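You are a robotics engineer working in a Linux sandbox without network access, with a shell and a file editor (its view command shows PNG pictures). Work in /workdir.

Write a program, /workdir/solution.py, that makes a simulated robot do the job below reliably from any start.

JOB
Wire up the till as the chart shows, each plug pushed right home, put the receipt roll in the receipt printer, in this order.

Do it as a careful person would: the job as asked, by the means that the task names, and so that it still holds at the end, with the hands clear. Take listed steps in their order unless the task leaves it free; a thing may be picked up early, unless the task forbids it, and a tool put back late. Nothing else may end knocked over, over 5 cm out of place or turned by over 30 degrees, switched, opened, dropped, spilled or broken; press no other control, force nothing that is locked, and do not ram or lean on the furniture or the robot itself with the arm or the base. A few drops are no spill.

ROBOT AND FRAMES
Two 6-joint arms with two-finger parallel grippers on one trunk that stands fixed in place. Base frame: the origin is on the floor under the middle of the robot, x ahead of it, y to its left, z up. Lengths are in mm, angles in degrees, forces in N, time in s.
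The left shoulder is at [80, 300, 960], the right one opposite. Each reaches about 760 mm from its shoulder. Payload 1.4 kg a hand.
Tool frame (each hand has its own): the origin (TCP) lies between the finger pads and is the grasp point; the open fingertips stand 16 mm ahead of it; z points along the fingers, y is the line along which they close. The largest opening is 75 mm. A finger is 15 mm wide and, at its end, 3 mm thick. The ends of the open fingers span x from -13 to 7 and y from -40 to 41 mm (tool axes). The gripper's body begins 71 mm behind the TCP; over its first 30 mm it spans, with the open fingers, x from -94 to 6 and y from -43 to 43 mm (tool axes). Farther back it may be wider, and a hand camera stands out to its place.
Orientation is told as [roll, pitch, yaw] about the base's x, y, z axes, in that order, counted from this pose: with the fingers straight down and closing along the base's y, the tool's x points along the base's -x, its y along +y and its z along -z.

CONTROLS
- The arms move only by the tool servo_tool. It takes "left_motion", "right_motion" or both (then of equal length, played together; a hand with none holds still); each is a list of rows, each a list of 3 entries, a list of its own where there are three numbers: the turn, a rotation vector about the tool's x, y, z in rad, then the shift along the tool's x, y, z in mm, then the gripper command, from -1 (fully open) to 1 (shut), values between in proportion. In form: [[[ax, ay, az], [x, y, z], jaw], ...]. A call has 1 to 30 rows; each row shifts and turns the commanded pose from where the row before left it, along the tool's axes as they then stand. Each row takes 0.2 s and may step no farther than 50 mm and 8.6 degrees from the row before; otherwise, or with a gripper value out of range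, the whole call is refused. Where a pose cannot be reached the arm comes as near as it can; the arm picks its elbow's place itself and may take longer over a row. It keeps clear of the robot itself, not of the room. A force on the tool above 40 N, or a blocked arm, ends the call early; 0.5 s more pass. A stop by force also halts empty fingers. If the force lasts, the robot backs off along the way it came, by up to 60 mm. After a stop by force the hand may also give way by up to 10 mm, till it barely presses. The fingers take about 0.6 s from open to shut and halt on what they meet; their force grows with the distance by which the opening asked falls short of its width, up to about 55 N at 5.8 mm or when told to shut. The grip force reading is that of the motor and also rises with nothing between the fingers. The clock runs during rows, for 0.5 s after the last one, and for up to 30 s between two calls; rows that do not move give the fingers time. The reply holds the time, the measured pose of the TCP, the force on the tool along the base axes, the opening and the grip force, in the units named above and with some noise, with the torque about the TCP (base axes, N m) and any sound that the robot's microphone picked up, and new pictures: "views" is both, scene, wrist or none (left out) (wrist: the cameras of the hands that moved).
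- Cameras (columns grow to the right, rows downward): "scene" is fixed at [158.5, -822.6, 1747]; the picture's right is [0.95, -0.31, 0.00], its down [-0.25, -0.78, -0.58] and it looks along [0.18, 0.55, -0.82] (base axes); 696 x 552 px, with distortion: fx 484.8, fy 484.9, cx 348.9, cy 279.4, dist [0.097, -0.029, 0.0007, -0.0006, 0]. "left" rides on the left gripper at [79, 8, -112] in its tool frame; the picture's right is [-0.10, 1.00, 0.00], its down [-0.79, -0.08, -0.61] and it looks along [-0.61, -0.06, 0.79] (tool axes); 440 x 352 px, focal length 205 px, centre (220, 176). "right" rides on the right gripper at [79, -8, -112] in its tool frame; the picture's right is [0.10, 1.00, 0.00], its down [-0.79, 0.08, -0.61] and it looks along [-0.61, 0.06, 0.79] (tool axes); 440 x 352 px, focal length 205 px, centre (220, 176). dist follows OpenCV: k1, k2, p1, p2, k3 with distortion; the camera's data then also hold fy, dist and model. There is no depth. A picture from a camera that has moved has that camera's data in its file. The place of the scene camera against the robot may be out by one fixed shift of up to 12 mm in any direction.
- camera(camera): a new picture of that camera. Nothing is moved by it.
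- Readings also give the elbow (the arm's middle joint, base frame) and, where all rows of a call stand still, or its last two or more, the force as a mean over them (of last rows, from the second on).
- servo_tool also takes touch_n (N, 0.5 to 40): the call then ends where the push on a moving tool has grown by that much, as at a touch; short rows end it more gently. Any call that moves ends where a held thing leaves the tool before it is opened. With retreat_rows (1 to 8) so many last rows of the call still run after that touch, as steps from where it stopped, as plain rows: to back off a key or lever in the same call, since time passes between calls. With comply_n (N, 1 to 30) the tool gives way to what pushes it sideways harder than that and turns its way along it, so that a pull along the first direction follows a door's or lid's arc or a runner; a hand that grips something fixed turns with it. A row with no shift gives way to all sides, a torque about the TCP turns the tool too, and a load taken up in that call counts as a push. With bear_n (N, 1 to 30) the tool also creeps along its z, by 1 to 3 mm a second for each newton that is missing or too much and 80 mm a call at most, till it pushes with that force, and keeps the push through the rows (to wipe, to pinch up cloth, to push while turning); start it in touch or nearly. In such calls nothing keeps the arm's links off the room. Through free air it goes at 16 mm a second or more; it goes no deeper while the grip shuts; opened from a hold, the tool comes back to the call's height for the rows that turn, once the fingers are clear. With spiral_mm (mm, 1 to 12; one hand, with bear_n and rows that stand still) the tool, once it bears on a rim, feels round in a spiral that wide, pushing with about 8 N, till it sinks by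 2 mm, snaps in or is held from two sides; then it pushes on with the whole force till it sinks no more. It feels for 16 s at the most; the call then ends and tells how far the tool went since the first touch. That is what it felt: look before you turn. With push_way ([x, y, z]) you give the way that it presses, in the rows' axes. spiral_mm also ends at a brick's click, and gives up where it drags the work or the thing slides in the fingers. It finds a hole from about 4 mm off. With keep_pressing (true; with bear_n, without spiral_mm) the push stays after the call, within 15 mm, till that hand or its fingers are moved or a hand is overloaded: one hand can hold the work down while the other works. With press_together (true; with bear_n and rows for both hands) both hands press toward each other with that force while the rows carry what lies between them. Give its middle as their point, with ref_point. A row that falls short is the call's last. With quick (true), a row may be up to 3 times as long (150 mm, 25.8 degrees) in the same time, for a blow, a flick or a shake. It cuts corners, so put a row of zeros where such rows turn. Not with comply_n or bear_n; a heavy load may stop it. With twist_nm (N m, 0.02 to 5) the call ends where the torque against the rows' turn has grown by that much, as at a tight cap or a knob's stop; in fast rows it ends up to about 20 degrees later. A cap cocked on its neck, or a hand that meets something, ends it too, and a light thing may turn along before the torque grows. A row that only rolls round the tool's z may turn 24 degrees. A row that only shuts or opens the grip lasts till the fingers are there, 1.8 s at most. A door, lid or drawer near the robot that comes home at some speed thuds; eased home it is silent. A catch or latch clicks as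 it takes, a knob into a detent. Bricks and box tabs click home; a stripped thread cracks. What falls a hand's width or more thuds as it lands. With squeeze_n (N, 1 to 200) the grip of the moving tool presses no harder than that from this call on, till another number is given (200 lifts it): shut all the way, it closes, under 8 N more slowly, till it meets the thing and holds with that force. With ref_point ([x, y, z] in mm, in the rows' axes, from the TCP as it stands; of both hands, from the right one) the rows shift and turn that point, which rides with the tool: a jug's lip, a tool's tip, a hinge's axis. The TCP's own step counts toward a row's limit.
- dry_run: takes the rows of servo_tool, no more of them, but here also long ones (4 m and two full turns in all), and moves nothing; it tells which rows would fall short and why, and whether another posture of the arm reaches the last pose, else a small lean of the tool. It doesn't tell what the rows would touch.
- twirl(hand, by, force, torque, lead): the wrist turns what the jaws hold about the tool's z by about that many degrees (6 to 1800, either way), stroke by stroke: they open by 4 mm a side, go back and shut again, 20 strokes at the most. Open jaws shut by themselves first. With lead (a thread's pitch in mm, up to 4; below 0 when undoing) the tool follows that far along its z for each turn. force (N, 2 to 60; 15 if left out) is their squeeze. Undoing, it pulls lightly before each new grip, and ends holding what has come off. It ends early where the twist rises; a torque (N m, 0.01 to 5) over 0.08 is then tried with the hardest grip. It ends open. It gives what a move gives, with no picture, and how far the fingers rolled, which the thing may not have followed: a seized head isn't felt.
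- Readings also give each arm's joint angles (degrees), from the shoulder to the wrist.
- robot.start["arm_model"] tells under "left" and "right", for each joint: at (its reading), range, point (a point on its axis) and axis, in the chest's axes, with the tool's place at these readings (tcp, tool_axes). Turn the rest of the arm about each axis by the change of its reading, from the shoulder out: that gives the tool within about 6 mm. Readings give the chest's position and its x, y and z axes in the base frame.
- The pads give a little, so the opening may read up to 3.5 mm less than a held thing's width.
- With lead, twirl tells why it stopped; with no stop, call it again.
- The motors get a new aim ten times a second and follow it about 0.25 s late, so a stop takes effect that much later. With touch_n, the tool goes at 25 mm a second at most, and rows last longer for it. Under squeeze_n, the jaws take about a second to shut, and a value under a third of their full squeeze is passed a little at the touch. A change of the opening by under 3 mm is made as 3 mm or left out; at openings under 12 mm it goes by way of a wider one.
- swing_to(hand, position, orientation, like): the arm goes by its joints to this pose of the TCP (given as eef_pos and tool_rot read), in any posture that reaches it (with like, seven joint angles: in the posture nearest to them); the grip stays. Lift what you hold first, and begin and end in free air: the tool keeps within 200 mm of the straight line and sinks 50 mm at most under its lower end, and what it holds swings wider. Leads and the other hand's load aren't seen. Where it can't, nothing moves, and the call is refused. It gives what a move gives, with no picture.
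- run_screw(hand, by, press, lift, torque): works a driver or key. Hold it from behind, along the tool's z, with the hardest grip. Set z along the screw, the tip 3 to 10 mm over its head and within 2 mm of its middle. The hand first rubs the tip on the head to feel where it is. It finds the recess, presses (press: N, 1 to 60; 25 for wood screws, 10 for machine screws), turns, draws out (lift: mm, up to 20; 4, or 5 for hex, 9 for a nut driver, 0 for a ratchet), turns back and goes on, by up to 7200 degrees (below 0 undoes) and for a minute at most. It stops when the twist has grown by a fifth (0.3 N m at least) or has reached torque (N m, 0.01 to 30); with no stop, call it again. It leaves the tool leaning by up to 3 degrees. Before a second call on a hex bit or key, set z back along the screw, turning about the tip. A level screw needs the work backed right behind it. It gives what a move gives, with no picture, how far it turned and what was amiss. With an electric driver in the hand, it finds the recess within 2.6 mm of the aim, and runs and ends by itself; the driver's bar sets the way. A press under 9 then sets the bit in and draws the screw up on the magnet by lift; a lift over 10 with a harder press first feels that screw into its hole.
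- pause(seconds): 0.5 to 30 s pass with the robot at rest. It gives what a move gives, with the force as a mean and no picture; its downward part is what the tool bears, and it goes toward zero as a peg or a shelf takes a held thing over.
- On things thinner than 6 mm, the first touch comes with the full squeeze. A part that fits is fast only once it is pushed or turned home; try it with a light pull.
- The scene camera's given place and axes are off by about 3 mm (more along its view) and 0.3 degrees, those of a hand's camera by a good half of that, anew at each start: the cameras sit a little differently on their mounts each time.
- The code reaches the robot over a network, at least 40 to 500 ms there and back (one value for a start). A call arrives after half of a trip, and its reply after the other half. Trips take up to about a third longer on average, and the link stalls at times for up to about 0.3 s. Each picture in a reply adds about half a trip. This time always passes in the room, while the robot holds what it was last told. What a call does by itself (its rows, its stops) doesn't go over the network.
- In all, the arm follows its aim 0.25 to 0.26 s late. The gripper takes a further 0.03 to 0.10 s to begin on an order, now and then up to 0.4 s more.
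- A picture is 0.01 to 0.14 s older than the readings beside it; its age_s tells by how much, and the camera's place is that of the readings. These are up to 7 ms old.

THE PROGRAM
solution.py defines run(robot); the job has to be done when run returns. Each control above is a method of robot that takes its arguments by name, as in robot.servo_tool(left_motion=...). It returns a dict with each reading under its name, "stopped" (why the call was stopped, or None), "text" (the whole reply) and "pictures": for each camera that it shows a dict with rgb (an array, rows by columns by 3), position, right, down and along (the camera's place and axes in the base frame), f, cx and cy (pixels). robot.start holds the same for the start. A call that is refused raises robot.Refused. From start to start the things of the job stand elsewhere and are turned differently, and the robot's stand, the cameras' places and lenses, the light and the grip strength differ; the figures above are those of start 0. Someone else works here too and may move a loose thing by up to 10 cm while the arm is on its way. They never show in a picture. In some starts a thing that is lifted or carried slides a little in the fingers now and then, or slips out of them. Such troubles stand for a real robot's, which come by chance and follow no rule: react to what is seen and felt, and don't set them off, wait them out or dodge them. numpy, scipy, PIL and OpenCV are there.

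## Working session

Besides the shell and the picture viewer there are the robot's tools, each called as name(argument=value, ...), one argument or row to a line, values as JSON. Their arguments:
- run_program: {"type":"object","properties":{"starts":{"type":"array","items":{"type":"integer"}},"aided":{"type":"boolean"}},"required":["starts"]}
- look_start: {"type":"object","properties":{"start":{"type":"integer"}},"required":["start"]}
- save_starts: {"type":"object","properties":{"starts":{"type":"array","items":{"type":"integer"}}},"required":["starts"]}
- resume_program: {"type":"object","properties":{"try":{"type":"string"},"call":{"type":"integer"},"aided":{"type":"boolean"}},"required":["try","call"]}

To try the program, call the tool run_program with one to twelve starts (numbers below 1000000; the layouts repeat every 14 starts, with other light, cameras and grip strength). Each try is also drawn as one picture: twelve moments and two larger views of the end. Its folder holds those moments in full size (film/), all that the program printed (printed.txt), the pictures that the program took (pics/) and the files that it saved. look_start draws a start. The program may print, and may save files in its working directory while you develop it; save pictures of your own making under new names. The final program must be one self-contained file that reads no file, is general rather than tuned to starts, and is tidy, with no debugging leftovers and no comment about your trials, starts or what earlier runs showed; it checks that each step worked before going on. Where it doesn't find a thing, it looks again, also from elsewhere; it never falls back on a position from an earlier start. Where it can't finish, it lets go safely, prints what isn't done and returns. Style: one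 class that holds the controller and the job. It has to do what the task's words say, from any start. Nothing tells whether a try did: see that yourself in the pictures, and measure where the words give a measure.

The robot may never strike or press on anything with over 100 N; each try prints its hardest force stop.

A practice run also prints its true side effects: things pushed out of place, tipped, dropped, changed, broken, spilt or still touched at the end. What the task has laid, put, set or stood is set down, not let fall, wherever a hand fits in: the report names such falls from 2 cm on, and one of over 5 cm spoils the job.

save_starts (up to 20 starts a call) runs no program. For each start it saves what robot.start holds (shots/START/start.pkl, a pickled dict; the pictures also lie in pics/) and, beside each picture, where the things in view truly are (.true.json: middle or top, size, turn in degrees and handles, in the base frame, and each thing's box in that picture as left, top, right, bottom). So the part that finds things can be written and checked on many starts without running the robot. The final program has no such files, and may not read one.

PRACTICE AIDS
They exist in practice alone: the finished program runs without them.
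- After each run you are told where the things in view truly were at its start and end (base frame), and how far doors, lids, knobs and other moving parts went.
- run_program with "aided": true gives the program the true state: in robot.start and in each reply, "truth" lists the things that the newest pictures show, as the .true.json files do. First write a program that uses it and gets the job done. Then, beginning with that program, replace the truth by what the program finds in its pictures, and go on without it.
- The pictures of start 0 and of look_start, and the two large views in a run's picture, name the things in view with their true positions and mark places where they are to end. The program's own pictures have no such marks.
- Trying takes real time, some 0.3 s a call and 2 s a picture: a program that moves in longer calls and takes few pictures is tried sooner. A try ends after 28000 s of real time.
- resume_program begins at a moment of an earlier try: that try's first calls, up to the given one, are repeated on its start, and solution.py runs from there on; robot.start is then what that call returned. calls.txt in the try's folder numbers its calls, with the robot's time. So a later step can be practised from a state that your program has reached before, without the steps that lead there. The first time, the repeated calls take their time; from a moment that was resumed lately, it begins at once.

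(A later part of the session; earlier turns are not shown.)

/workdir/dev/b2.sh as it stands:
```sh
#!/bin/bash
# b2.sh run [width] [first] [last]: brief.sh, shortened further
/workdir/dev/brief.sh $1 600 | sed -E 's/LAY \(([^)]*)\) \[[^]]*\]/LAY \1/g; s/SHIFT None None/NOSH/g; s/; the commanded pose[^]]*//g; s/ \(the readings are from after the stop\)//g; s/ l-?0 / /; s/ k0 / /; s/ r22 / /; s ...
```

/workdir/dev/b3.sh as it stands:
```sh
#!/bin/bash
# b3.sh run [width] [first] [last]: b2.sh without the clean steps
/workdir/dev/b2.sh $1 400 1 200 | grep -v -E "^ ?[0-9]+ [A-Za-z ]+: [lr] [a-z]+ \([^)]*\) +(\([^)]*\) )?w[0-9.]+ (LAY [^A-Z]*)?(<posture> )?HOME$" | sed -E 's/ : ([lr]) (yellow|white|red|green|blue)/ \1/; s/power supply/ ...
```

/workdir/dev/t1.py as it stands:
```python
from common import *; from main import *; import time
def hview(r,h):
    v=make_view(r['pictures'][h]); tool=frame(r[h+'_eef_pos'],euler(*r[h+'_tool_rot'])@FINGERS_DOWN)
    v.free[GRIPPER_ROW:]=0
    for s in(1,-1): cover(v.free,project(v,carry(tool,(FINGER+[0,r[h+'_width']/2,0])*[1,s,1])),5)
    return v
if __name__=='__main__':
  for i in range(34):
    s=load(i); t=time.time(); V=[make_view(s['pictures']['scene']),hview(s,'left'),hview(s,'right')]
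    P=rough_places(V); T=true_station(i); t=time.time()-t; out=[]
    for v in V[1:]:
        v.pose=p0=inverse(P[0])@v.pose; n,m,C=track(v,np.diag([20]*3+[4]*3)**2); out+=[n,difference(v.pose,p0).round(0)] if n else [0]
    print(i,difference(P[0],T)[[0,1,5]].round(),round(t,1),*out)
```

run_program(
  starts=[274,276,277,278,279,280,281,282,283,284,285,286],
)

```text
start 274: the program ran to its end; ended at 994 s after 364 calls; force stops 0; side effects: none; picture: runs/052_start274/film.png
truly, at the start (base frame, mm): white lead middle [306.0, 188.0, 743.0]; white plug middle [312.0, 15.0, 746.0], turned -178.0 degrees; white plug middle [301.0, 362.0, 746.0], turned 2.0 degrees; yellow lead middle [376.0, 136.0, 743.0]; yellow plug middle [365.0, -39.0, 747.0], turned 176.0 degrees; yellow plug middle [388.0, 311.0, 747.0], turned -4.0 degrees; red lead middle [458.0, -291.0, 743.0]; red plug middle [450.0, -116.0, 747.0], turned 3.0 degrees; red plug middle [467.0, -466.0, 747.0], turned -177.0 degrees; green lead middle [309.0, -271.0, 743.0]; green plug middle [299.0, -97.0, 745.0], turned 3.0 degrees; green plug middle [319.0, -444.0, 745.0], turned -177.0 degrees; blue lead middle [372.0, -287.0, 743.0]; blue plug middle [360.0, -114.0, 745.0], turned 4.0 degrees; blue plug middle [383.0, -460.0, 745.0], turned -176.0 degrees; receipt roll middle [450.0, 325.0, 769.0], turned 0.0 degrees
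truly, at the end (base frame, mm): white lead middle [413.0, 118.0, 796.0]; white plug middle [479.0, 0.0, 843.0], turned -90.0 degrees; white plug middle [479.0, 235.0, 770.0], turned -90.0 degrees; yellow lead middle [400.0, 40.0, 786.0]; yellow plug middle [481.0, -50.0, 843.0], turned -90.0 degrees; yellow plug middle [481.0, 130.0, 780.0], turned -90.0 degrees; red lead middle [388.0, -115.0, 794.0]; red plug middle [481.0, -100.0, 843.0], turned -90.0 degrees; red plug middle [481.0, -160.0, 780.0], turned -90.0 degrees; green lead middle [399.0, -215.0, 786.0]; green plug middle [478.0, -150.0, 843.0], turned -90.0 degrees; green plug middle [479.0, -305.0, 780.0], turned -90.0 degrees; blue lead middle [413.0, -298.0, 788.0]; blue plug middle [478.0, -200.0, 843.0], turned -90.0 degrees; blue plug middle [479.0, -415.0, 780.0], turned -90.0 degrees; receipt roll middle [548.0, 131.0, 804.0], turned 0.0 degrees
The till is wired up and the roll is in the printer.

start 276: the program ran to its end; ended at 1059 s after 347 calls; force stops 0; side effects: none; picture: runs/052_start276/film.png
truly, at the start (base frame, mm): white lead middle [354.0, 120.0, 743.0]; white plug middle [343.0, -53.0, 746.0], turned 177.0 degrees; white plug middle [364.0, 293.0, 746.0], turned -3.0 degrees; yellow lead middle [448.0, 162.0, 743.0]; yellow plug middle [486.0, -9.0, 747.0], turned -168.0 degrees; yellow plug middle [411.0, 333.0, 747.0], turned 12.0 degrees; red lead middle [515.0, -411.0, 743.0]; red plug middle [487.0, -238.0, 747.0], turned 9.0 degrees; red plug middle [544.0, -584.0, 747.0], turned -171.0 degrees; green lead middle [355.0, -384.0, 743.0]; green plug middle [369.0, -211.0, 745.0], turned -5.0 degrees; green plug middle [340.0, -557.0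, 745.0], turned 175.0 degrees; blue lead middle [448.0, -309.0, 743.0]; blue plug middle [486.0, -140.0, 745.0], turned -12.0 degrees; blue plug middle [411.0, -478.0, 745.0], turned 168.0 degrees; receipt roll middle [500.0, 275.0, 769.0], turned 0.0 degrees
truly, at the end (base frame, mm): white lead middle [462.0, 68.0, 798.0]; white plug middle [529.0, -50.0, 843.0], turned -90.0 degrees; white plug middle [529.0, 185.0, 770.0], turned -90.0 degrees; yellow lead middle [448.0, -6.0, 791.0]; yellow plug middle [530.0, -100.0, 843.0], turned -90.0 degrees; yellow plug middle [531.0, 80.0, 780.0], turned -90.0 degrees; red lead middle [438.0, -178.0, 793.0]; red plug middle [530.0, -210.0, 780.0], turned -90.0 degrees; red plug middle [530.0, -150.0, 843.0], turned -90.0 degrees; green lead middle [448.0, -266.0, 787.0]; green plug middle [528.0, -200.0, 843.0], turned -90.0 degrees; green plug middle [528.0, -355.0, 780.0], turned -90.0 degrees; blue lead middle [463.0, -348.0, 789.0]; blue plug middle [529.0, -250.0, 843.0], turned -90.0 degrees; blue plug middle [529.0, -465.0, 780.0], turned -90.0 degrees; receipt roll middle [605.0, 81.0, 804.0], turned 0.0 degrees
The till is wired up and the roll is in the printer.

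start 277: the program ran to its end; ended at 1351 s after 480 calls; force stops 1, the hardest at 40 N; side effects: none; picture: runs/052_start277/film.png
truly, at the start (base frame, mm): white lead middle [312.0, 176.0, 743.0]; white plug middle [298.0, 2.0, 746.0], turned 175.0 degrees; white plug middle [326.0, 349.0, 746.0], turned -5.0 degrees; yellow lead middle [388.0, 175.0, 743.0]; yellow plug middle [407.0, 0.0, 747.0], turned -174.0 degrees; yellow plug middle [369.0, 349.0, 747.0], turned 6.0 degrees; red lead middle [438.0, -216.0, 743.0]; red plug middle [454.0, -41.0, 747.0], turned -5.0 degrees; red plug middle [422.0, -391.0, 747.0], turned 175.0 degrees; green lead middle [300.0, -246.0, 743.0]; green plug middle [307.0, -73.0, 745.0], turned -2.0 degrees; blue lead middle [485.0, -363.0, 743.0]; blue plug middle [451.0, -194.0, 745.0], turned 11.0 degrees; blue plug middle [516.0, -535.0, 745.0], turned -169.0 degrees; receipt roll middle [450.0, 375.0, 769.0], turned 0.0 degrees; receipt printer top [550.0, 180.0, 780.0], turned -90.0 degrees
truly, at the end (base frame, mm): white lead middle [412.0, 170.0, 798.0]; white plug middle [479.0, 50.0, 843.0], turned -30.0 degrees; white plug middle [479.0, 285.0, 770.0], turned -90.0 degrees; yellow lead middle [438.0, 90.0, 819.0]; yellow plug middle [480.0, 0.0, 843.0], turned -90.0 degrees; yellow plug middle [480.0, 180.0, 780.0], turned -90.0 degrees; red lead middle [388.0, -70.0, 792.0]; red plug middle [481.0, -50.0, 843.0], turned -90.0 degrees; red plug middle [481.0, -110.0, 780.0], turned -90.0 degrees; green lead middle [396.0, -168.0, 789.0]; green plug middle [478.0, -100.0, 843.0], turned -90.0 degrees; green plug middle [478.0, -255.0, 780.0], turned -90.0 degrees; blue lead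 middle [405.0, -264.0, 796.0]; blue plug middle [479.0, -365.0, 780.0], turned -90.0 degrees; blue plug middle [479.0, -150.0, 843.0], turned -90.0 degrees; receipt roll middle [551.0, 180.0, 804.0], turned -180.0 degrees
The till is wired up and the roll is in the printer.

start 278: the program ran to its end; ended at 1636 s after 518 calls; force stops 0; side effects: none; picture: runs/052_start278/film.png
truly, at the start (base frame, mm): white lead middle [329.0, 200.0, 743.0]; white plug middle [340.0, 26.0, 746.0], turned -176.0 degrees; white plug middle [318.0, 373.0, 746.0], turned 4.0 degrees; yellow lead middle [440.0, 90.0, 743.0]; yellow plug middle [465.0, -84.0, 747.0], turned -172.0 degrees; yellow plug middle [416.0, 264.0, 747.0], turned 8.0 degrees; red lead middle [378.0, -210.0, 744.0]; red plug middle [402.0, -35.0, 747.0], turned -6.0 degrees; red plug middle [356.0, -385.0, 747.0], turned 176.0 degrees; green lead middle [432.0, -371.0, 744.0]; green plug middle [467.0, -200.0, 745.0], turned -2.0 degrees; green plug middle [375.0, -535.0, 745.0], turned 164.0 degrees; blue lead middle [406.0, -269.0, 743.0]; blue plug middle [365.0, -108.0, 745.0], turned 2.0 degrees; blue plug middle [448.0, -428.0, 745.0], turned -178.0 degrees; receipt roll middle [450.0, 375.0, 769.0], turned 0.0 degrees
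truly, at the end (base frame, mm): white lead middle [412.0, 168.0, 793.0]; white plug middle [478.0, 50.0, 841.0], turned -90.0 degrees; white plug middle [479.0, 285.0, 770.0], turned -89.0 degrees; yellow lead middle [397.0, 96.0, 795.0]; yellow plug middle [480.0, 0.0, 843.0], turned -90.0 degrees; yellow plug middle [481.0, 180.0, 780.0], turned -90.0 degrees; red lead middle [387.0, -70.0, 793.0]; red plug middle [481.0, -50.0, 843.0], turned -90.0 degrees; red plug middle [481.0, -110.0, 780.0], turned -90.0 degrees; green lead middle [398.0, -166.0, 787.0]; green plug middle [478.0, -100.0, 843.0], turned -90.0 degrees; green plug middle [479.0, -255.0, 780.0], turned -90.0 degrees; blue lead middle [413.0, -248.0, 790.0]; blue plug middle [479.0, -150.0, 843.0], turned -90.0 degrees; blue plug middle [479.0, -365.0, 780.0], turned -90.0 degrees; receipt roll middle [552.0, 179.0, 804.0], turned 0.0 degrees
The till is wired up and the roll is in the printer.

start 279: the program ran to its end; ended at 1031 s after 386 calls; force stops 0; side effects: none; picture: runs/052_start279/film.png
truly, at the start (base frame, mm): white lead middle [317.0, 158.0, 743.0]; white plug middle [332.0, 331.0, 746.0], turned -5.0 degrees; yellow lead middle [469.0, -22.0, 743.0]; yellow plug middle [468.0, -197.0, 747.0], turned 180.0 degrees; yellow plug middle [470.0, 154.0, 747.0], turned 0.0 degrees; red lead middle [463.0, -409.0, 743.0]; red plug middle [432.0, -237.0, 747.0], turned 10.0 degrees; red plug middle [494.0, -582.0, 747.0], turned -170.0 degrees; green lead middle [329.0, -297.0, 743.0]; green plug middle [313.0, -124.0, 745.0], turned 5.0 degrees; green plug middle [344.0, -469.0, 745.0], turned -175.0 degrees; blue lead middle [368.0, -380.0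, 743.0]; blue plug middle [368.0, -207.0, 745.0], turned 0.0 degrees; blue plug middle [368.0, -553.0, 745.0], turned 180.0 degrees; receipt roll middle [450.0, 275.0, 769.0], turned 0.0 degrees; wiring chart middle [822.0, 220.0, 873.0], turned -90.0 degrees
truly, at the end (base frame, mm): white lead middle [412.0, 68.0, 794.0]; white plug middle [478.0, -50.0, 842.0], turned -90.0 degrees; white plug middle [479.0, 185.0, 770.0], turned -89.0 degrees; yellow lead middle [396.0, -6.0, 794.0]; yellow plug middle [480.0, -100.0, 843.0], turned -90.0 degrees; yellow plug middle [479.0, 80.0, 780.0], turned -89.0 degrees; red lead middle [388.0, -175.0, 790.0]; red plug middle [481.0, -210.0, 780.0], turned -90.0 degrees; red plug middle [480.0, -150.0, 843.0], turned -90.0 degrees; green lead middle [398.0, -265.0, 786.0]; green plug middle [478.0, -355.0, 780.0], turned -90.0 degrees; green plug middle [478.0, -200.0, 843.0], turned -90.0 degrees; blue lead middle [413.0, -348.0, 788.0]; blue plug middle [479.0, -250.0, 843.0], turned -90.0 degrees; blue plug middle [479.0, -465.0, 780.0], turned -90.0 degrees; receipt roll middle [550.0, 81.0, 804.0], turned 0.0 degrees
The till is wired up and the roll is in the printer.

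start 280: the program ran to its end; ended at 1161 s after 403 calls; force stops 0; side effects: none; picture: runs/052_start280/film.png
truly, at the start (base frame, mm): white lead middle [470.0, 142.0, 744.0]; white plug middle [459.0, -31.0, 746.0], turned 177.0 degrees; white plug middle [472.0, 316.0, 747.0], turned 1.0 degrees; yellow lead middle [490.0, 69.0, 745.0]; yellow plug middle [512.0, -102.0, 747.0], turned -178.0 degrees; yellow plug middle [442.0, 237.0, 748.0], turned 21.0 degrees; red lead middle [463.0, -346.0, 743.0]; red plug middle [449.0, -171.0, 747.0], turned 4.0 degrees; red plug middle [476.0, -521.0, 747.0], turned -176.0 degrees; green lead middle [369.0, -476.0, 743.0]; green plug middle [369.0, -302.0, 745.0], turned 0.0 degrees; green plug middle [369.0, -649.0, 745.0], turned 180.0 degrees; blue lead middle [521.0, -382.0, 743.0]; blue plug middle [521.0, -208.0, 745.0], turned 0.0 degrees; blue plug middle [521.0, -555.0, 745.0], turned 180.0 degrees; receipt roll middle [500.0, 225.0, 769.0], turned 0.0 degrees
truly, at the end (base frame, mm): white lead middle [463.0, 17.0, 794.0]; white plug middle [529.0, 135.0, 770.0], turned -89.0 degrees; white plug middle [529.0, -100.0, 843.0], turned -89.0 degrees; yellow lead middle [446.0, -52.0, 802.0]; yellow plug middle [530.0, 30.0, 780.0], turned -90.0 degrees; yellow plug middle [531.0, -150.0, 843.0], turned -90.0 degrees; red lead middle [436.0, -230.0, 793.0]; red plug middle [531.0, -200.0, 843.0], turned -90.0 degrees; red plug middle [531.0, -260.0, 780.0], turned -90.0 degrees; green lead middle [449.0, -315.0, 787.0]; green plug middle [528.0, -250.0, 843.0], turned -90.0 degrees; blue lead middle [464.0, -397.0, 788.0]; blue plug middle [528.0, -300.0, 843.0], turned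 -90.0 degrees; blue plug middle [529.0, -515.0, 780.0], turned -90.0 degrees; receipt roll middle [604.0, 33.0, 804.0], turned -2.0 degrees; receipt printer top [600.0, 30.0, 780.0], turned -90.0 degrees
The till is wired up and the roll is in the printer.

start 281: the program ran to its end; ended at 1169 s after 375 calls; force stops 0; side effects: none; picture: runs/052_start281/film.png
truly, at the start (base frame, mm): white lead middle [345.0, 136.0, 743.0]; white plug middle [312.0, -35.0, 746.0], turned 169.0 degrees; white plug middle [377.0, 306.0, 746.0], turned -11.0 degrees; yellow lead middle [419.0, 135.0, 744.0]; yellow plug middle [408.0, -43.0, 747.0], turned 173.0 degrees; yellow plug middle [450.0, 305.0, 747.0], turned -7.0 degrees; red lead middle [416.0, -395.0, 743.0]; red plug middle [417.0, -226.0, 747.0], turned -11.0 degrees; red plug middle [426.0, -567.0, 747.0], turned 177.0 degrees; green lead middle [305.0, -370.0, 743.0]; green plug middle [303.0, -197.0, 745.0], turned 1.0 degrees; green plug middle [307.0, -544.0, 745.0], turned -179.0 degrees; blue lead middle [450.0, -496.0, 745.0]; blue plug middle [438.0, -330.0, 746.0], turned -8.0 degrees; blue plug middle [454.0, -661.0, 745.0], turned 167.0 degrees; receipt roll middle [450.0, 225.0, 769.0], turned 0.0 degrees
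truly, at the end (base frame, mm): white lead middle [412.0, 18.0, 796.0]; white plug middle [479.0, -100.0, 843.0], turned -90.0 degrees; white plug middle [479.0, 135.0, 770.0], turned -90.0 degrees; yellow lead middle [403.0, -60.0, 785.0]; yellow plug middle [480.0, 30.0, 780.0], turned -90.0 degrees; yellow plug middle [481.0, -150.0, 843.0], turned -90.0 degrees; red lead middle [388.0, -220.0, 792.0]; red plug middle [481.0, -200.0, 843.0], turned -90.0 degrees; red plug middle [481.0, -260.0, 780.0], turned -90.0 degrees; green lead middle [399.0, -315.0, 786.0]; green plug middle [478.0, -250.0, 843.0], turned -90.0 degrees; green plug middle [479.0, -405.0, 780.0], turned -90.0 degrees; blue lead middle [413.0, -398.0, 788.0]; blue plug middle [479.0, -300.0, 843.0], turned -90.0 degrees; blue plug middle [478.0, -515.0, 780.0], turned -90.0 degrees; receipt roll middle [549.0, 29.0, 804.0], turned 0.0 degrees
The till is wired up and the roll is in the printer.

start 282: the program ran to its end; ended at 1079 s after 381 calls; force stops 0; side effects: none; picture: runs/052_start282/film.png
truly, at the start (base frame, mm): white lead middle [327.0, 206.0, 743.0]; white plug middle [347.0, 33.0, 746.0], turned -173.0 degrees; white plug middle [307.0, 378.0, 746.0], turned 7.0 degrees; yellow lead middle [419.0, 111.0, 743.0]; yellow plug middle [445.0, -62.0, 747.0], turned -171.0 degrees; yellow plug middle [393.0, 285.0, 747.0], turned 8.0 degrees; red lead middle [469.0, -342.0, 743.0]; red plug middle [459.0, -167.0, 747.0], turned 3.0 degrees; red plug middle [479.0, -517.0, 747.0], turned -177.0 degrees; green lead middle [313.0, -277.0, 743.0]; green plug middle [310.0, -103.0, 745.0], turned 1.0 degrees; green plug middle [316.0, -450.0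, 745.0], turned -179.0 degrees; blue lead middle [415.0, -340.0, 743.0]; blue plug middle [393.0, -168.0, 745.0], turned 7.0 degrees; blue plug middle [437.0, -512.0, 745.0], turned -173.0 degrees; receipt roll middle [450.0, 325.0, 769.0], turned 0.0 degrees
truly, at the end (base frame, mm): white lead middle [413.0, 118.0, 798.0]; white plug middle [479.0, 0.0, 843.0], turned -90.0 degrees; white plug middle [479.0, 235.0, 770.0], turned -90.0 degrees; yellow lead middle [397.0, 45.0, 795.0]; yellow plug middle [481.0, -50.0, 843.0], turned -90.0 degrees; yellow plug middle [481.0, 130.0, 780.0], turned -90.0 degrees; red lead middle [388.0, -121.0, 790.0]; red plug middle [481.0, -100.0, 843.0], turned -90.0 degrees; red plug middle [480.0, -160.0, 780.0], turned -90.0 degrees; green lead middle [397.0, -217.0, 787.0]; green plug middle [478.0, -150.0, 843.0], turned -90.0 degrees; green plug middle [478.0, -305.0, 780.0], turned -90.0 degrees; blue lead middle [413.0, -299.0, 788.0]; blue plug middle [479.0, -200.0, 843.0], turned -90.0 degrees; blue plug middle [479.0, -415.0, 780.0], turned -90.0 degrees; receipt roll middle [552.0, 129.0, 804.0], turned 0.0 degrees
The till is wired up and the roll is in the printer.

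start 283: the program ran to its end; ended at 1014 s after 370 calls; force stops 0; side effects: none; picture: runs/052_start283/film.png
truly, at the start (base frame, mm): white lead middle [395.0, 59.0, 743.0]; white plug middle [404.0, -112.0, 746.0], turned 177.0 degrees; white plug middle [395.0, 229.0, 747.0], turned -9.0 degrees; yellow lead middle [382.0, 196.0, 743.0]; yellow plug middle [390.0, 20.0, 748.0], turned -179.0 degrees; yellow plug middle [357.0, 371.0, 747.0], turned 10.0 degrees; red lead middle [443.0, -370.0, 743.0]; red plug middle [447.0, -195.0, 747.0], turned -1.0 degrees; red plug middle [439.0, -546.0, 747.0], turned 179.0 degrees; green lead middle [310.0, -366.0, 743.0]; green plug middle [325.0, -194.0, 745.0], turned -5.0 degrees; blue lead middle [350.0, -282.0, 743.0]; blue plug middle [320.0, -110.0, 745.0], turned 5.0 degrees; blue plug middle [350.0, -455.0, 745.0], turned -175.0 degrees; receipt roll middle [450.0, 325.0, 769.0], turned 0.0 degrees; receipt printer top [550.0, 130.0, 780.0], turned -90.0 degrees
truly, at the end (base frame, mm): white lead middle [414.0, 113.0, 803.0]; white plug middle [479.0, 0.0, 843.0], turned 164.0 degrees; white plug middle [479.0, 235.0, 770.0], turned 90.0 degrees; yellow lead middle [402.0, 46.0, 777.0]; yellow plug middle [478.0, -48.0, 842.0], turned -94.0 degrees; yellow plug middle [480.0, 130.0, 780.0], turned -90.0 degrees; red lead middle [388.0, -124.0, 789.0]; red plug middle [481.0, -100.0, 843.0], turned -90.0 degrees; red plug middle [480.0, -160.0, 779.0], turned -90.0 degrees; green lead middle [398.0, -216.0, 786.0]; green plug middle [478.0, -150.0, 843.0], turned -90.0 degrees; green plug middle [479.0, -305.0, 780.0], turned -90.0 degrees; blue lead middle [407.0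, -302.0, 793.0]; blue plug middle [478.0, -200.0, 843.0], turned -90.0 degrees; blue plug middle [479.0, -415.0, 780.0], turned -90.0 degrees; receipt roll middle [550.0, 130.0, 804.0], turned 0.0 degrees
The till is wired up and the roll is in the printer.

start 284: the program ran to its end; ended at 1057 s after 370 calls; force stops 0; side effects: none; picture: runs/052_start284/film.png
truly, at the start (base frame, mm): white lead middle [378.0, 143.0, 743.0]; white plug middle [376.0, -31.0, 746.0], turned 179.0 degrees; white plug middle [380.0, 317.0, 746.0], turned -1.0 degrees; yellow lead middle [530.0, 190.0, 743.0]; yellow plug middle [511.0, 13.0, 747.0], turned 178.0 degrees; yellow plug middle [523.0, 363.0, 747.0], turned -2.0 degrees; red lead middle [495.0, -411.0, 743.0]; red plug middle [512.0, -237.0, 747.0], turned -6.0 degrees; red plug middle [478.0, -586.0, 747.0], turned 174.0 degrees; green lead middle [358.0, -284.0, 743.0]; green plug middle [352.0, -110.0, 745.0], turned 2.0 degrees; green plug middle [364.0, -457.0, 745.0], turned -178.0 degrees; blue lead middle [435.0, -314.0, 743.0]; blue plug middle [440.0, -140.0, 745.0], turned -2.0 degrees; blue plug middle [430.0, -487.0, 745.0], turned 178.0 degrees; receipt roll middle [500.0, 275.0, 769.0], turned 0.0 degrees
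truly, at the end (base frame, mm): white lead middle [462.0, 68.0, 795.0]; white plug middle [528.0, -50.0, 842.0], turned -90.0 degrees; white plug middle [529.0, 185.0, 770.0], turned -89.0 degrees; yellow lead middle [486.0, -19.0, 821.0]; yellow plug middle [530.0, -100.0, 843.0], turned -90.0 degrees; yellow plug middle [530.0, 80.0, 780.0], turned -90.0 degrees; red lead middle [438.0, -175.0, 793.0]; red plug middle [530.0, -210.0, 780.0], turned -90.0 degrees; red plug middle [530.0, -150.0, 843.0], turned -90.0 degrees; green lead middle [448.0, -265.0, 786.0]; green plug middle [528.0, -200.0, 843.0], turned -90.0 degrees; green plug middle [528.0, -355.0, 780.0], turned -90.0 degrees; blue lead middle [463.0, -348.0, 789.0]; blue plug middle [529.0, -250.0, 843.0], turned -90.0 degrees; blue plug middle [529.0, -465.0, 780.0], turned -90.0 degrees; receipt roll middle [598.0, 80.0, 804.0], turned 0.0 degrees
The till is wired up and the roll is in the printer.

start 285: the program ran to its end; ended at 914 s after 335 calls; force stops 0; side effects: none; picture: runs/052_start285/film.png
truly, at the start (base frame, mm): white lead middle [315.0, 7.0, 743.0]; white plug middle [318.0, -167.0, 746.0], turned -179.0 degrees; white plug middle [311.0, 181.0, 746.0], turned 1.0 degrees; yellow lead middle [408.0, 86.0, 743.0]; yellow plug middle [438.0, -87.0, 747.0], turned -170.0 degrees; yellow plug middle [379.0, 259.0, 747.0], turned 10.0 degrees; red lead middle [429.0, -407.0, 744.0]; red plug middle [400.0, -234.0, 747.0], turned 9.0 degrees; red plug middle [454.0, -580.0, 747.0], turned -174.0 degrees; green lead middle [309.0, -409.0, 743.0]; green plug middle [296.0, -236.0, 745.0], turned 4.0 degrees; green plug middle [322.0, -582.0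, 745.0], turned -176.0 degrees; blue lead middle [433.0, -424.0, 743.0]; blue plug middle [464.0, -253.0, 745.0], turned -10.0 degrees; blue plug middle [401.0, -594.0, 745.0], turned 169.0 degrees; receipt roll middle [450.0, 225.0, 769.0], turned 0.0 degrees
truly, at the end (base frame, mm): white lead middle [411.0, 17.0, 796.0]; white plug middle [479.0, -100.0, 843.0], turned -90.0 degrees; white plug middle [478.0, 134.0, 770.0], turned -87.0 degrees; yellow lead middle [398.0, -55.0, 794.0]; yellow plug middle [480.0, 30.0, 780.0], turned -90.0 degrees; yellow plug middle [481.0, -150.0, 843.0], turned -90.0 degrees; red lead middle [387.0, -221.0, 793.0]; red plug middle [480.0, -200.0, 843.0], turned -90.0 degrees; red plug middle [480.0, -260.0, 780.0], turned -90.0 degrees; green lead middle [397.0, -317.0, 787.0]; green plug middle [478.0, -250.0, 843.0], turned -90.0 degrees; green plug middle [478.0, -405.0, 780.0], turned -90.0 degrees; blue lead middle [413.0, -398.0, 788.0]; blue plug middle [479.0, -300.0, 843.0], turned -90.0 degrees; blue plug middle [478.0, -515.0, 780.0], turned -90.0 degrees; receipt roll middle [551.0, 31.0, 804.0], turned 0.0 degrees
The till is wired up and the roll is in the printer.

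start 286: the program ran to its end; ended at 1211 s after 443 calls; force stops 0; side effects: none; picture: runs/052_start286/film.png
truly, at the start (base frame, mm): white lead middle [414.0, 64.0, 743.0]; white plug middle [434.0, -109.0, 746.0], turned -173.0 degrees; white plug middle [394.0, 236.0, 746.0], turned 7.0 degrees; yellow lead middle [457.0, -13.0, 743.0]; yellow plug middle [456.0, -188.0, 747.0], turned 180.0 degrees; yellow plug middle [459.0, 163.0, 747.0], turned -1.0 degrees; red lead middle [425.0, -375.0, 743.0]; red plug middle [406.0, -202.0, 747.0], turned 5.0 degrees; red plug middle [444.0, -548.0, 747.0], turned -175.0 degrees; green lead middle [350.0, -300.0, 743.0]; green plug middle [353.0, -127.0, 745.0], turned -1.0 degrees; green plug middle [347.0, -474.0, 745.0], turned 179.0 degrees; blue lead middle [416.0, -447.0, 744.0]; blue plug middle [447.0, -276.0, 746.0], turned -12.0 degrees; blue plug middle [403.0, -620.0, 745.0], turned 180.0 degrees; receipt roll middle [450.0, 275.0, 769.0], turned 0.0 degrees
truly, at the end (base frame, mm): white lead middle [412.0, 68.0, 795.0]; white plug middle [479.0, -50.0, 842.0], turned -90.0 degrees; white plug middle [478.0, 185.0, 769.0], turned -89.0 degrees; yellow plug middle [480.0, 79.0, 780.0], turned -89.0 degrees; red lead middle [387.0, -185.0, 791.0]; red plug middle [480.0, -150.0, 843.0], turned -90.0 degrees; red plug middle [481.0, -210.0, 780.0], turned -90.0 degrees; green lead middle [398.0, -265.0, 786.0]; green plug middle [479.0, -200.0, 843.0], turned -90.0 degrees; green plug middle [478.0, -355.0, 780.0], turned -90.0 degrees; blue lead middle [413.0, -348.0, 789.0]; blue plug middle [479.0, -250.0, 843.0], turned -90.0 degrees; blue plug middle [478.0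, -465.0, 780.0], turned -90.0 degrees; receipt roll middle [552.0, 82.0, 804.0], turned 0.0 degrees; receipt printer top [550.0, 80.0, 780.0], turned -90.0 degrees
The till is wired up and the roll is in the printer.
```

```bash
cd /workdir && for r in 283 278 277 286 280 279 281; do echo "== $r"; dev/b3.sh 052_start$r 200 | head -16; done; echo; grep -n "WORK\|HOME\|STUCK\|snap\|pop\|  out\|press\|aligned" runs/052_start283/dbg.txt | cut -c1-120 | sed -n '1,40p'; grep "  out" runs/052_start283/dbg.txt runs/052_start278/dbg.txt runs/052_start279/dbg.txt | cut -c1-100
```

```text
== 283
 55 PRINTER r (-128 -131/-68) (t43 k12 s-3) w15.0 HOME SH(-100 -163/-97)
 80 psu r (-50 -103/-127) (t35 l-10 k180 r12 s0 u7.15) SB missed
 131 POWER l (-200 49/-69)  w12.0 HOME SH(-70 -197/89)
 158 drawer l (-47 -197/89) (t35 l26 k180 r12 s0) SB has moved
 349 roll (-45 323 31/-0) w56.8 369 BAY ok 0.96
 370 END 1014.10 real 683 cpu 64 {'psu': 1, 'drawer': 1}
== 278
 53 PRINTER l (-124 -103/-51) (t43 r12 s-3) SB otherface NOSH
 65 PRINTER l (-16 130 40/0)  w15.2 <pop'> LAY -162 -106/-70 HOME
 122 psu l (-179 328/90) (t43 k-12 s-3) w12.2 LAY -162 -1/-70 HOME SH(-195 3/-112)
 153 POWER l (-126 63/-22) (t20 s0 u7.15) w12.2
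 306 scanner r (-48 -494/-62) (t48.5 k12 s-3) w15.6 LAY -135 -666/-70 M M M M M M M SB did not go into the scanner socket
 497 roll (-45 326 30/-1) w57.0 517 BAY ok 0.67
 518 END 1636.00 real 998 cpu 89 {'PRINTER': 2, 'yellow': 1, 'scanner': 1}
== 277
 101 POWER l (-131 48/-19) (t43 s-10) w11.7 M M M M M M M SB did not go into the POWER socket
 236 drawer r (-72 -439/-95) (t48.5 k12 s-10) w15.0 LAY -135 -411/-70 HOME SH(-157 -416/-94)
 262 DRAWER r (-182 -416/-94) (t20 s0 u7.7) w14.7
 349 scanner r (22 -586/-69)P5  w15.8 HOME
 374 SCANNER r (-16 -415 40/0) (t48.5 s-3) < 40 N> SB stopped ( 40 N
 384 SCANNER r (-16 -415 40/0) (t43 s-10) w15.6 <pop'> LAY -185 -423/-70 HOME
 458 roll (-49 326 29/-1) w57.0 479 BAY ok 0.95
 480 END 1351.40 real 1104 cpu 223 {'POWER': 1, 'SCANNER': 3, 'blue': 2}
== 286
 48 PRINTER r (-132 -145/-81) (t43 k12 r12 s1) w15.2 75 STUCK M !! reseat
 77 PRINTER r (-18 -50 103/0)  w15.2 HOME SH(-111 -209/-81)
 92 psu r (-61 -59/-81) (t20 l-18 k180 s0) <pop'> w13.3 OUT !! reseat OUT
 122 PRINTER r (-19 -50 103/0)  SB is not where it was
 152 psu l (-110 -201/-86)  SB is not where it was
 158 psu l (-110 -202/-86) (t48.5 s-7) SB missed
 201 POWER l (-163 14/-63)  w11.8 HOME SH(-70 -628/-88)
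 227 drawer r (-41 -538/-88) (t20 s0) w14.8
 270 DRAWER r (-116 -442/-70)  SB lies tipped
 272 DRAWER r (-115 -444/-71)R16 (t43 l16 r12 s-3) w14.8 HOME
 378 SCANNER r (-136 -651/-62)  w16.0 HOME out 4.08 0.44
 423 roll (-47 322 33/-0) w57.0 442 BAY ok 0.82
 443 END 1210.90 real 780 cpu 80 {'PRINTER': 2, 'psu': 3, 'DRAWER': 1}
== 280
 SH(-70 -0/-88)
 23 printer l (-32 -0/-88) (t35 l18 s0) w16.2
 39 printer l (-73 -1/-95) (t43 k12 s-3) w15.1 LAY -150 -62/-70 HOME SH(-139 -127/-82)
 71 PRINTER r (-114 -97/-52) (t20 s0 u7.7) w14.8
 151 POWER r (-148 -6/-68) (t43 k12 s-3) w11.9 M HOME
 268 CARDS r (-133 -556/-70)  w15.8 HOME SH(-70 -456/-89)
 292 scanner r (-24 -456/-89) (t0 l18 r12 s0) w17.3
 383 roll (-48 321 33/-0) w56.9 402 BAY ok 0.83
 403 END 1161.30 real 727 cpu 70 {}
== 279
 SH(-70 204/88)
 21 printer l (-23 204/88) (t20 l18 k180 r12 s0) w16.2
 124 POWER l (-159 13/-63)  w12.2 M HOME
 170 drawer r (-53 -189/92) (t48.5 s-10) w15.2 LAY -150 -402/-70 HOME SH(-87 -437/-88)
 202 DRAWER r (-112 -437/-58) (t20 s0 u7.7) w14.9
 364 roll (-47 323 34/-0) w56.8 385 BAY ok 0.90
 386 END 1030.60 real 726 cpu 62 {}
== 281
 21 printer l (-86 61/-96)  w15.0 LAY -135 -71/-70 HOME SH(-121 -149/-88)
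 50 PRINTER r (-96 -149/-58) (t20 s0 u7.7) SB otherface NOSH
 69 PRINTER r (-16 130 40/0)  w15.0 <pop'> LAY -135 -121/-70 HOME
 355 roll (-48 320 33/0) w57.0 374 BAY ok 0.65
 375 END 1169.00 real 720 cpu 65 {'PRINTER': 2, 'yellow': 1}

15:  23 WORK receipt printer : l yellow (-138 373 7 / 100) (t43 l0 k-12 r22 s-3 u0)
23:  46   aligned [3.4 0.4 0.5]
24:  47   press 8 [5.4 -0.2 0.0]
25:  48   press 15 [9.0 0.4 0.3]
26:  49   press 21 [10.7 0.3 -0.1]
27:  50 !! ['heard: snap']
28:  50   press 25 [14.7 0.5 0.1]
29:  52 HOME receipt printer
32:  55 WORK till PRINTER : r yellow (-128 -131 7 / -68) (t43 l0 k12 r22 s-3 u0)
39:  72   aligned [4.5 -0.8 0.5]
40:  73   press 8 [6.9 0.0 0.3]
41:  74   press 15 [10.9 -0.4 0.5]
42:  75 !! ['heard: snap']
43:  75   press 21 [15.9 -0.7 0.5]
44:  77 HOME till PRINTER
48:  80 WORK power supply : r white (-50 -103 6 / -127) (t35 l-10 k180 r12 s0 u7.15)
55: 103 WORK power supply : l white (-43 -94 7 / 47) (t43 l-9 k-12 r22 s-7 u0)
63: 124   aligned [2.3 0.2 0.9]
64: 125   press 8 [4.4 -0.1 0.7]
65: 126   press 15 [6.3 0.1 0.3]
66: 127 !! ['heard: snap']
67: 127   press 21 [11.4 0.1 0.6]
68: 129 HOME power supply
71: 131 WORK till POWER : l white (-200 49 7 / -69) (t43 l0 k0 r22 s-3 u0)
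78: 150   aligned [7.2 1.4 1.8]
79: 151   press 8 [9.2 0.4 -0.4]
80: 152   press 15 [11.7 0.4 0.1]
81: 153 !! ['heard: snap']
82: 153   press 21 [16.4 0.2 -0.5]
83: 155 HOME till POWER
87: 158 WORK cash drawer : l red (-47 -197 7 / 89) (t35 l26 k180 r12 s0 u0)
92: 164 WORK cash drawer : r red (-56 -545 7 / -91) (t48.5 l9 k0 r22 s-3 u0)
100: 186   aligned [3.5 -0.5 0.6]
101: 187   press 8 [6.9 -0.4 0.1]
102: 188   press 15 [8.7 -0.8 0.4]
103: 189   press 21 [9.5 -0.6 0.4]
104: 190 !! ['heard: snap']
105: 190   press 25 [13.5 -0.7 0.5]
106: 192 HOME cash drawer
109: 194 WORK till DRAWER : r red (-116 -431 7 / -76) (t43 l0 k0 r12 s-3 u0)
runs/052_start283/dbg.txt: 328   out power supply -0.68 0.97
runs/052_start283/dbg.txt: 330   out receipt printer -0.19 1.00
runs/052_start283/dbg.txt: 332   out till POWER -0.38 1.00
runs/052_start283/dbg.txt: 334   out till PRINTER 1.90 1.00
runs/052_start283/dbg.txt: 336   out till PRINTER 1.59 0.98
runs/052_start283/dbg.txt: 339   out till DRAWER 0.00 1.00
runs/052_start283/dbg.txt: 341   out till CARDS 0.19 1.00
runs/052_start283/dbg.txt: 343   out cash drawer 0.51 1.00
runs/052_start283/dbg.txt: 345   out till SCANNER -0.05 1.00
runs/052_start283/dbg.txt: 347   out card reader 0.02 1.00
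runs/052_start283/dbg.txt: 349   out scanner 1.28 0.88
runs/052_start278/dbg.txt: 478   out power supply -0.40 0.97
runs/052_start278/dbg.txt: 480   out receipt printer -0.38 1.00
runs/052_start278/dbg.txt: 482   out till POWER 0.81 1.00
runs/052_start278/dbg.txt: 484   out till PRINTER -0.37 1.00
runs/052_start278/dbg.txt: 486   out till DRAWER -0.50 1.00
runs/052_start278/dbg.txt: 489   out till CARDS 0.13 1.00
runs/052_start278/dbg.txt: 491   out cash drawer -0.15 1.00
runs/052_start278/dbg.txt: 493   out till SCANNER 0.18 1.00
runs/052_start278/dbg.txt: 495   out card reader 0.11 1.00
runs/052_start278/dbg.txt: 497   out scanner -0.12 0.93
runs/052_start279/dbg.txt: 345   out power supply -0.05 1.00
runs/052_start279/dbg.txt: 347   out receipt printer 0.50 1.00
runs/052_start279/dbg.txt: 349   out till POWER 0.52 0.97
runs/052_start279/dbg.txt: 352   out till PRINTER -0.13 1.00
runs/052_start279/dbg.txt: 354   out till DRAWER 0.00 1.00
runs/052_start279/dbg.txt: 356   out till CARDS 0.42 1.00
runs/052_start279/dbg.txt: 358   out cash drawer -0.00 1.00
runs/052_start279/dbg.txt: 360   out till SCANNER -0.10 1.00
runs/052_start279/dbg.txt: 362   out card reader -0.08 1.00
runs/052_start279/dbg.txt: 364   out scanner 0.87 0.98
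```

```bash
cd /workdir/dev && python show.py 052_start283 332,334,336,339 && cat show.py | head -30
```

```text
import sys; sys.path.insert(0,'/workdir/dev')
from common import *
run=sys.argv[1]; ns=[int(a) for a in sys.argv[2].split(',')]
z=float(sys.argv[3]) if len(sys.argv)>3 else 1
box=tuple(int(a) for a in sys.argv[4].split(',')) if len(sys.argv)>4 else (0,0,440,352)
V=views(run); ks=sorted(V)
ims=[]
for n in ns:
    k=min(ks,key=lambda a:abs(a-n)); ims.append(crop(V[k][1]['rgb'],box,z,1.2,k))
save('show',grid(ims,max(1,int(1400//ims[0].shape[1]))if len(ims)>1 else 1))
```

View /workdir/dev/pics/show.png

```text
The path /workdir/dev/pics/show.png does not exist. Please provide a valid path.
```

View /workdir/pics/show.png

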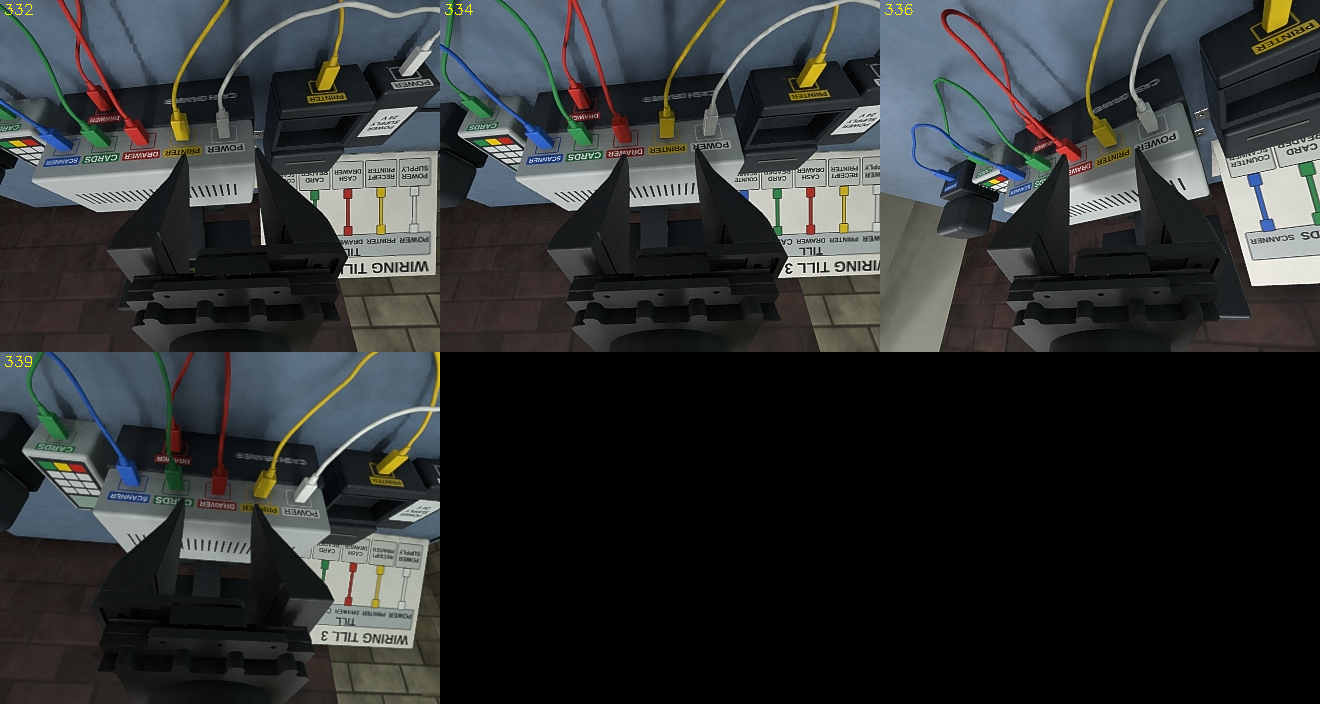

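```bash
cd /workdir && cat dev/common.py | head -40; cat dev/st.py | head -20; sed -n 40,86p runs/052_start283/dbg.txt | cut -c1-170
```

```text
import cv2, numpy as np, pickle, json
from scipy.spatial.transform import Rotation as Rot
def load(i): return pickle.load(open(f'/workdir/shots/{i}/start.pkl','rb'))
def proj(p,P):
    P=np.asarray(P,float); d=P-p['position']
    z=d@p['along']; x=d@p['right']/z; y=d@p['down']/z
    if 'dist' in p:
        k1,k2,p1,p2,k3=p['dist'][:5]; r=x*x+y*y; g=1+k1*r+k2*r*r+k3*r**3
        x,y=x*g+2*p1*x*y+p2*(r+2*x*x), y*g+p1*(r+2*y*y)+2*p2*x*y
    return np.stack([p['cx']+p['f']*x,p['cy']+p.get('fy',p['f'])*y],-1)
def ortho(p,z,xr=(200,900),yr=(-750,700),s=1.0):
    X,Y=np.meshgrid(np.arange(xr[1],xr[0],-s),np.arange(yr[1],yr[0],-s),indexing='ij')
    uv=proj(p,np.stack([X,Y,np.full_like(X,z)],-1).astype(float)).astype(np.float32)
    return cv2.remap(p['rgb'],uv[...,0],uv[...,1],cv2.INTER_CUBIC)
def save(n,im): cv2.imwrite(f'/workdir/pics/{n}.png',np.ascontiguousarray(im[...,::-1]) if im.ndim==3 else im)
def grid(ims,n):
    ims=list(ims)
    while len(ims)%n: ims.append(np.zeros_like(ims[0]))
    return np.vstack([np.hstack(ims[i:i+n]) for i in range(0,len(ims),n)])
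def truth(i):
    T={}
    for c in ['scene','left','right']:
        for t in json.load(open(f'/workdir/shots/{i}/pics/000_{c}.true.json'))['things']: T[(t['name'],tuple(t['centre']))]=t
    return list(T.values())
def station(i):
    "pose of frame with roll at (-50,+325)"
    t=[t for t in truth(i%14) if t['name']=='receipt roll'][0]
    R=Rot.from_euler('z',t['yaw'],degrees=True).as_matrix()
    return np.array([*t['centre'][:2],740.])-R@[-50,325,0],R
def sortho(p,st,z,xr=(-300,450),yr=(-650,500),s=1.0):
    X,Y=np.meshgrid(np.arange(xr[1],xr[0],-s),np.arange(yr[1],yr[0],-s),indexing='ij')
    uv=proj(p,np.stack([X,Y,np.full_like(X,z)],-1).astype(float)@st[1].T+st[0]).astype(np.float32)
    return cv2.remap(p['rgb'],uv[...,0],uv[...,1],cv2.INTER_CUBIC)
def face(p,st,x=0,yr=(-430,290),zr=(-10,150),s=0.5):
    Z,Y=np.meshgrid(np.arange(zr[1],zr[0],-s),np.arange(yr[1],yr[0],-s),indexing='ij')
    uv=proj(p,np.stack([np.full_like(Y,x),Y,Z],-1).astype(float)@st[1].T+st[0]).astype(np.float32)
    return cv2.remap(p['rgb'],uv[...,0],uv[...,1],cv2.INTER_CUBIC)
def loadrun(name):
    return pickle.load(open(f'/workdir/runs/{name}/log.pkl','rb'))
def true_station(i):
from t3 import *
CAMERA=(82,0,-116)
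import pickle,traceback
def state(run,n):
    j=TillJob.__new__(TillJob); vars(j).update(pickle.load(open('/workdir/runs/%s/state_%d.pkl'%(run,n),'rb'))); return j
def hand6(T):
    T=T@frame(axes=FINGERS_DOWN); return np.r_[T[:3,3],Rotation.from_matrix(T[:3,:3]).as_euler('xyz',degrees=True)].round(1)
  73   press 8 [6.9 0.0 0.3]
  74   press 15 [10.9 -0.4 0.5]
  75 !! ['heard: snap']
  75   press 21 [15.9 -0.7 0.5]
  77 HOME till PRINTER
  80   look l marks 2 [-114.0 231.4 167.5 -0.7 -0.0 -1.4] corr [0.3 -1.9 1.5]
  80   table r(-47 -198 6 / 88)0.9? g(-169 -194 5 / 85)0.9? g(-203 -541 7 / -95)0.8? b(-145 -456 6 / -84)0.8? r(-56 -546 6 / -91)0.7? b(-175 -109 6 / 96)0.7? w(-50 -103 6
  80 SHIFT (-100 -163 6 / -97) 0
  80 WORK power supply : r white (-50 -103 6 / -127) (t35 l-10 k180 r12 s0 u7.15)
  83   look r marks 5 [-73.2 -124.3 93.3 -12.1 -33.9 60.0] corr [0.1 0.1 -0.7]
  87   look r marks 2 [-46.3 -99.3 49.5 -12.7 -34.9 56.0] corr [0.5 -0.9 -0.4]
  94   look r marks 2 [-52.2 -98.7 42.6 -12.1 -33.3 54.7] corr [-0.3 -0.5 -0.3]
  99 SETBACK power supply : the fingers missed a white plug [2.1, 0.0]
 103   look r marks 7 [-116.2 -99.4 159.8 -1.1 -18.8 0.3] corr [-0.1 -0.7 -0.3]
 103   table w(-43 -94 7 / 47)1.0 w(-124 25 8 / 50)0.9 r(-46 -198 6 / 89)0.9 g(-169 -194 5 / 85)0.8? g(-203 -541 7 / -95)0.7? b(-145 -456 6 / -84)0.7? r(-56 -546 6 / -91)
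 103 WORK power supply : l white (-43 -94 7 / 47) (t43 l-9 k-12 r22 s-7 u0)
 106   look l marks 5 [-70.8 -113.9 89.1 -12.1 -41.1 44.0] corr [0.6 0.3 -2.5]
 110   look l marks 1 [-53.0 -100.3 39.2 -11.8 -42.3 44.1] corr [0.7 1.3 -0.3]
 113   picked w 12.00 prior [10.5 -0.0 -8.8 -0.0 -4.3 0.0]
 113 LAY (-162 -1 6 / -70) [421, 0, -40, 20]
 118   look l marks 1 [-80.6 238.1 42.1 0.6 -41.7 -0.3] corr [0.2 -0.3 0.2] held 0.97 [10.4 0.3 -8.4 0.0 -3.0 0.0]
 120   look l marks 1 [-44.6 235.3 38.3 0.0 -44.1 0.3] corr [0.2 -0.0 0.1] held 0.92 [10.4 0.3 -8.4 0.1 -3.4 0.0]
 123   look l marks 0 [-38.9 236.7 40.7 0.3 -43.9 -0.2] corr [0.1 -0.1 -0.0] held 0.92 [10.4 0.3 -8.4 0.1 -3.7 0.0]
 124   aligned [2.3 0.2 0.9]
 125   press 8 [4.4 -0.1 0.7]
 126   press 15 [6.3 0.1 0.3]
 127 !! ['heard: snap']
 127   press 21 [11.4 0.1 0.6]
 129 HOME power supply
 131   look l marks 3 [-176.3 -1.9 167.5 -0.0 -0.2 -0.1] corr [0.9 0.3 0.2]
 131   table b(-174 -111 6 / 95)1.0 g(-169 -198 6 / 87)1.0 r(-46 -199 6 / 91)0.9 w(-200 49 7 / -69)0.7 g(-203 -541 7 / -95)0.7? b(-145 -456 6 / -84)0.7? r(-56 -546 6 / -9
 131 WORK till POWER : l white (-200 49 7 / -69) (t43 l0 k0 r22 s-3 u0)
 133   look l marks 2 [-214.0 78.8 80.5 -0.9 -42.0 -68.1] corr [-0.4 0.4 -0.4]
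 136   look l marks 1 [-201.1 52.5 34.7 -0.1 -42.7 -68.7] corr [0.6 1.2 -0.4]
 140   picked w 12.00 prior [8.3 -0.0 -8.3 0.0 -3.9 -0.0]
 142   look l marks 6 [-70.4 -1.6 93.7 0.7 -42.6 -0.7] corr [1.3 1.6 -1.0] held 0.59 [7.9 0.0 -8.3 0.0 -4.0 0.3]
 145   look l marks 6 [-43.5 -3.2 110.1 -0.1 -43.2 -0.6] corr [-1.5 -2.1 -0.0] held 0.68 [8.0 0.1 -8.0 0.0 -4.4 0.3]
 148   look l marks 6 [-37.3 -1.3 112.7 -0.1 -42.7 -0.3] corr [-0.2 -0.3 0.0] held 0.59 [8.0 0.1 -7.9 0.0 -4.8 0.2]
 150   aligned [7.2 1.4 1.8]
 151   press 8 [9.2 0.4 -0.4]
 152   press 15 [11.7 0.4 0.1]
 153 !! ['heard: snap']
 153   press 21 [16.4 0.2 -0.5]
 155 HOME till POWER
 158   look r marks 6 [-121.3 -202.2 161.6 -1.0 -18.6 0.1] corr [-0.1 0.0 0.3]
 158   table r(-47 -197 7 / 89)1.0 b(-174 -111 6 / 95)0.9? g(-169 -198 6 / 87)0.9? g(-203 -541 7 / -95)0.6? b(-145 -456 6 / -84)0.6? r(-56 -546 6 / -91)0.5? roll (-45 323
 158 SHIFT (-70 -197 7 / 89) 0
```

```bash
cd /workdir && sed -n 40,80p dev/common.py | head -40; cat dev/t3.py | head -30
```

```text
def true_station(i):
    o,S=station(i); T=np.eye(4); T[:3,:3]=S; T[:3,3]=o+S@[-4.2,0,0]; return T
np.set_printoptions(precision=2,suppress=True,linewidth=200)
def views(name):
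    "logged views: dict n -> (info, picture)"
    L=loadrun(name); out={}; last=None
    for nm,k,r in L:
        if nm=='camera': last=r['pictures'][k['camera']]
        if nm=='view': out[k['n']]=(k,r['pictures'].get(k['arm'],last))
    return out
def crop(im,box=(150,100,290,200),z=3,gain=1.0,text=None):
    c=cv2.resize(np.clip(im[box[1]:box[3],box[0]:box[2]]*gain,0,255).astype(np.uint8),None,fx=z,fy=z,interpolation=cv2.INTER_CUBIC)
    if text is not None: cv2.putText(c,str(text),(3,14),0,.5,(255,255,0),1)
    return c
from t1 import *
def tplugs(i,things=None):
    T=inverse(true_station(i)); out=[]
    for t in things or truth(i%14):
        if t['name'].endswith('plug'):
            c=t['name'].split()[0]; p=T@frame(t['centre'],euler(yaw=t['yaw']+90))@frame((-(PLUG[c][4]-12)/2,0,0)); out.append((c,p))
    return out
if __name__=='__main__':
  ims=[]; RR=[]; st=[]; tt=0
  for i in range(34):
    s=load(i); T=true_station(i); tp=tplugs(i)
    for h in('left','right'):
        v=hview(s,h); v.pose=inverse(T)@v.pose; track(v,np.diag([8]*3+[3]*3)**2); t=time.time()
        v.table=table_hue(v)
        if v.table is None: continue
        X=read_table(v); shown=X.shown; F=X.plugs; RR.append((round(X.roll[0],2),*X.roll[1][:3,3].round(),round((heading(X.roll[1])+90)%180-90),round(X.roll[1][2,1]),i)) if X.roll else print(i,h,'no roll') if h=='left' else 0; tt+=time.time()-t; im=v.image.astype(np.uint8).copy(); bad=[]; hit=set()
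        for sh,c,p in F:
            d,k=min((np.linalg.norm((p-q)[:2,3]),k) for k,(cc,q) in enumerate(tp) if cc==c); e=difference(p,tp[k][1])
            if d>35 or abs(e[5])>12: bad.append(('false',c,round(sh,2),p[:2,3].round(),e[[0,1,5]].round()))
            else: st.append(sh)
            hit.add(k); u=project(v,carry(p,np.array([[0,0,0],[30,0,0.]]))).astype(int); cv2.arrowedLine(im,tuple(u[0]),tuple(u[1]),(255,0,255),1)
        for k,(c,q) in enumerate(tp):
            if k not in hit and sample(shown.astype(np.float32),grid_cells(carry(q,lattice([-35,0,35],[-22,0,22],[0])[:,:,0]))).min()>.9: bad.append(('miss',c,q[:2,3].round()))
        if bad: print(i,h,*bad); ims.append(im[:236])
  print(len(st),np.percentile(st,[5,25,50]),tt/68); save('z',grid(ims[:12],3))
  print(np.array(RR))
```

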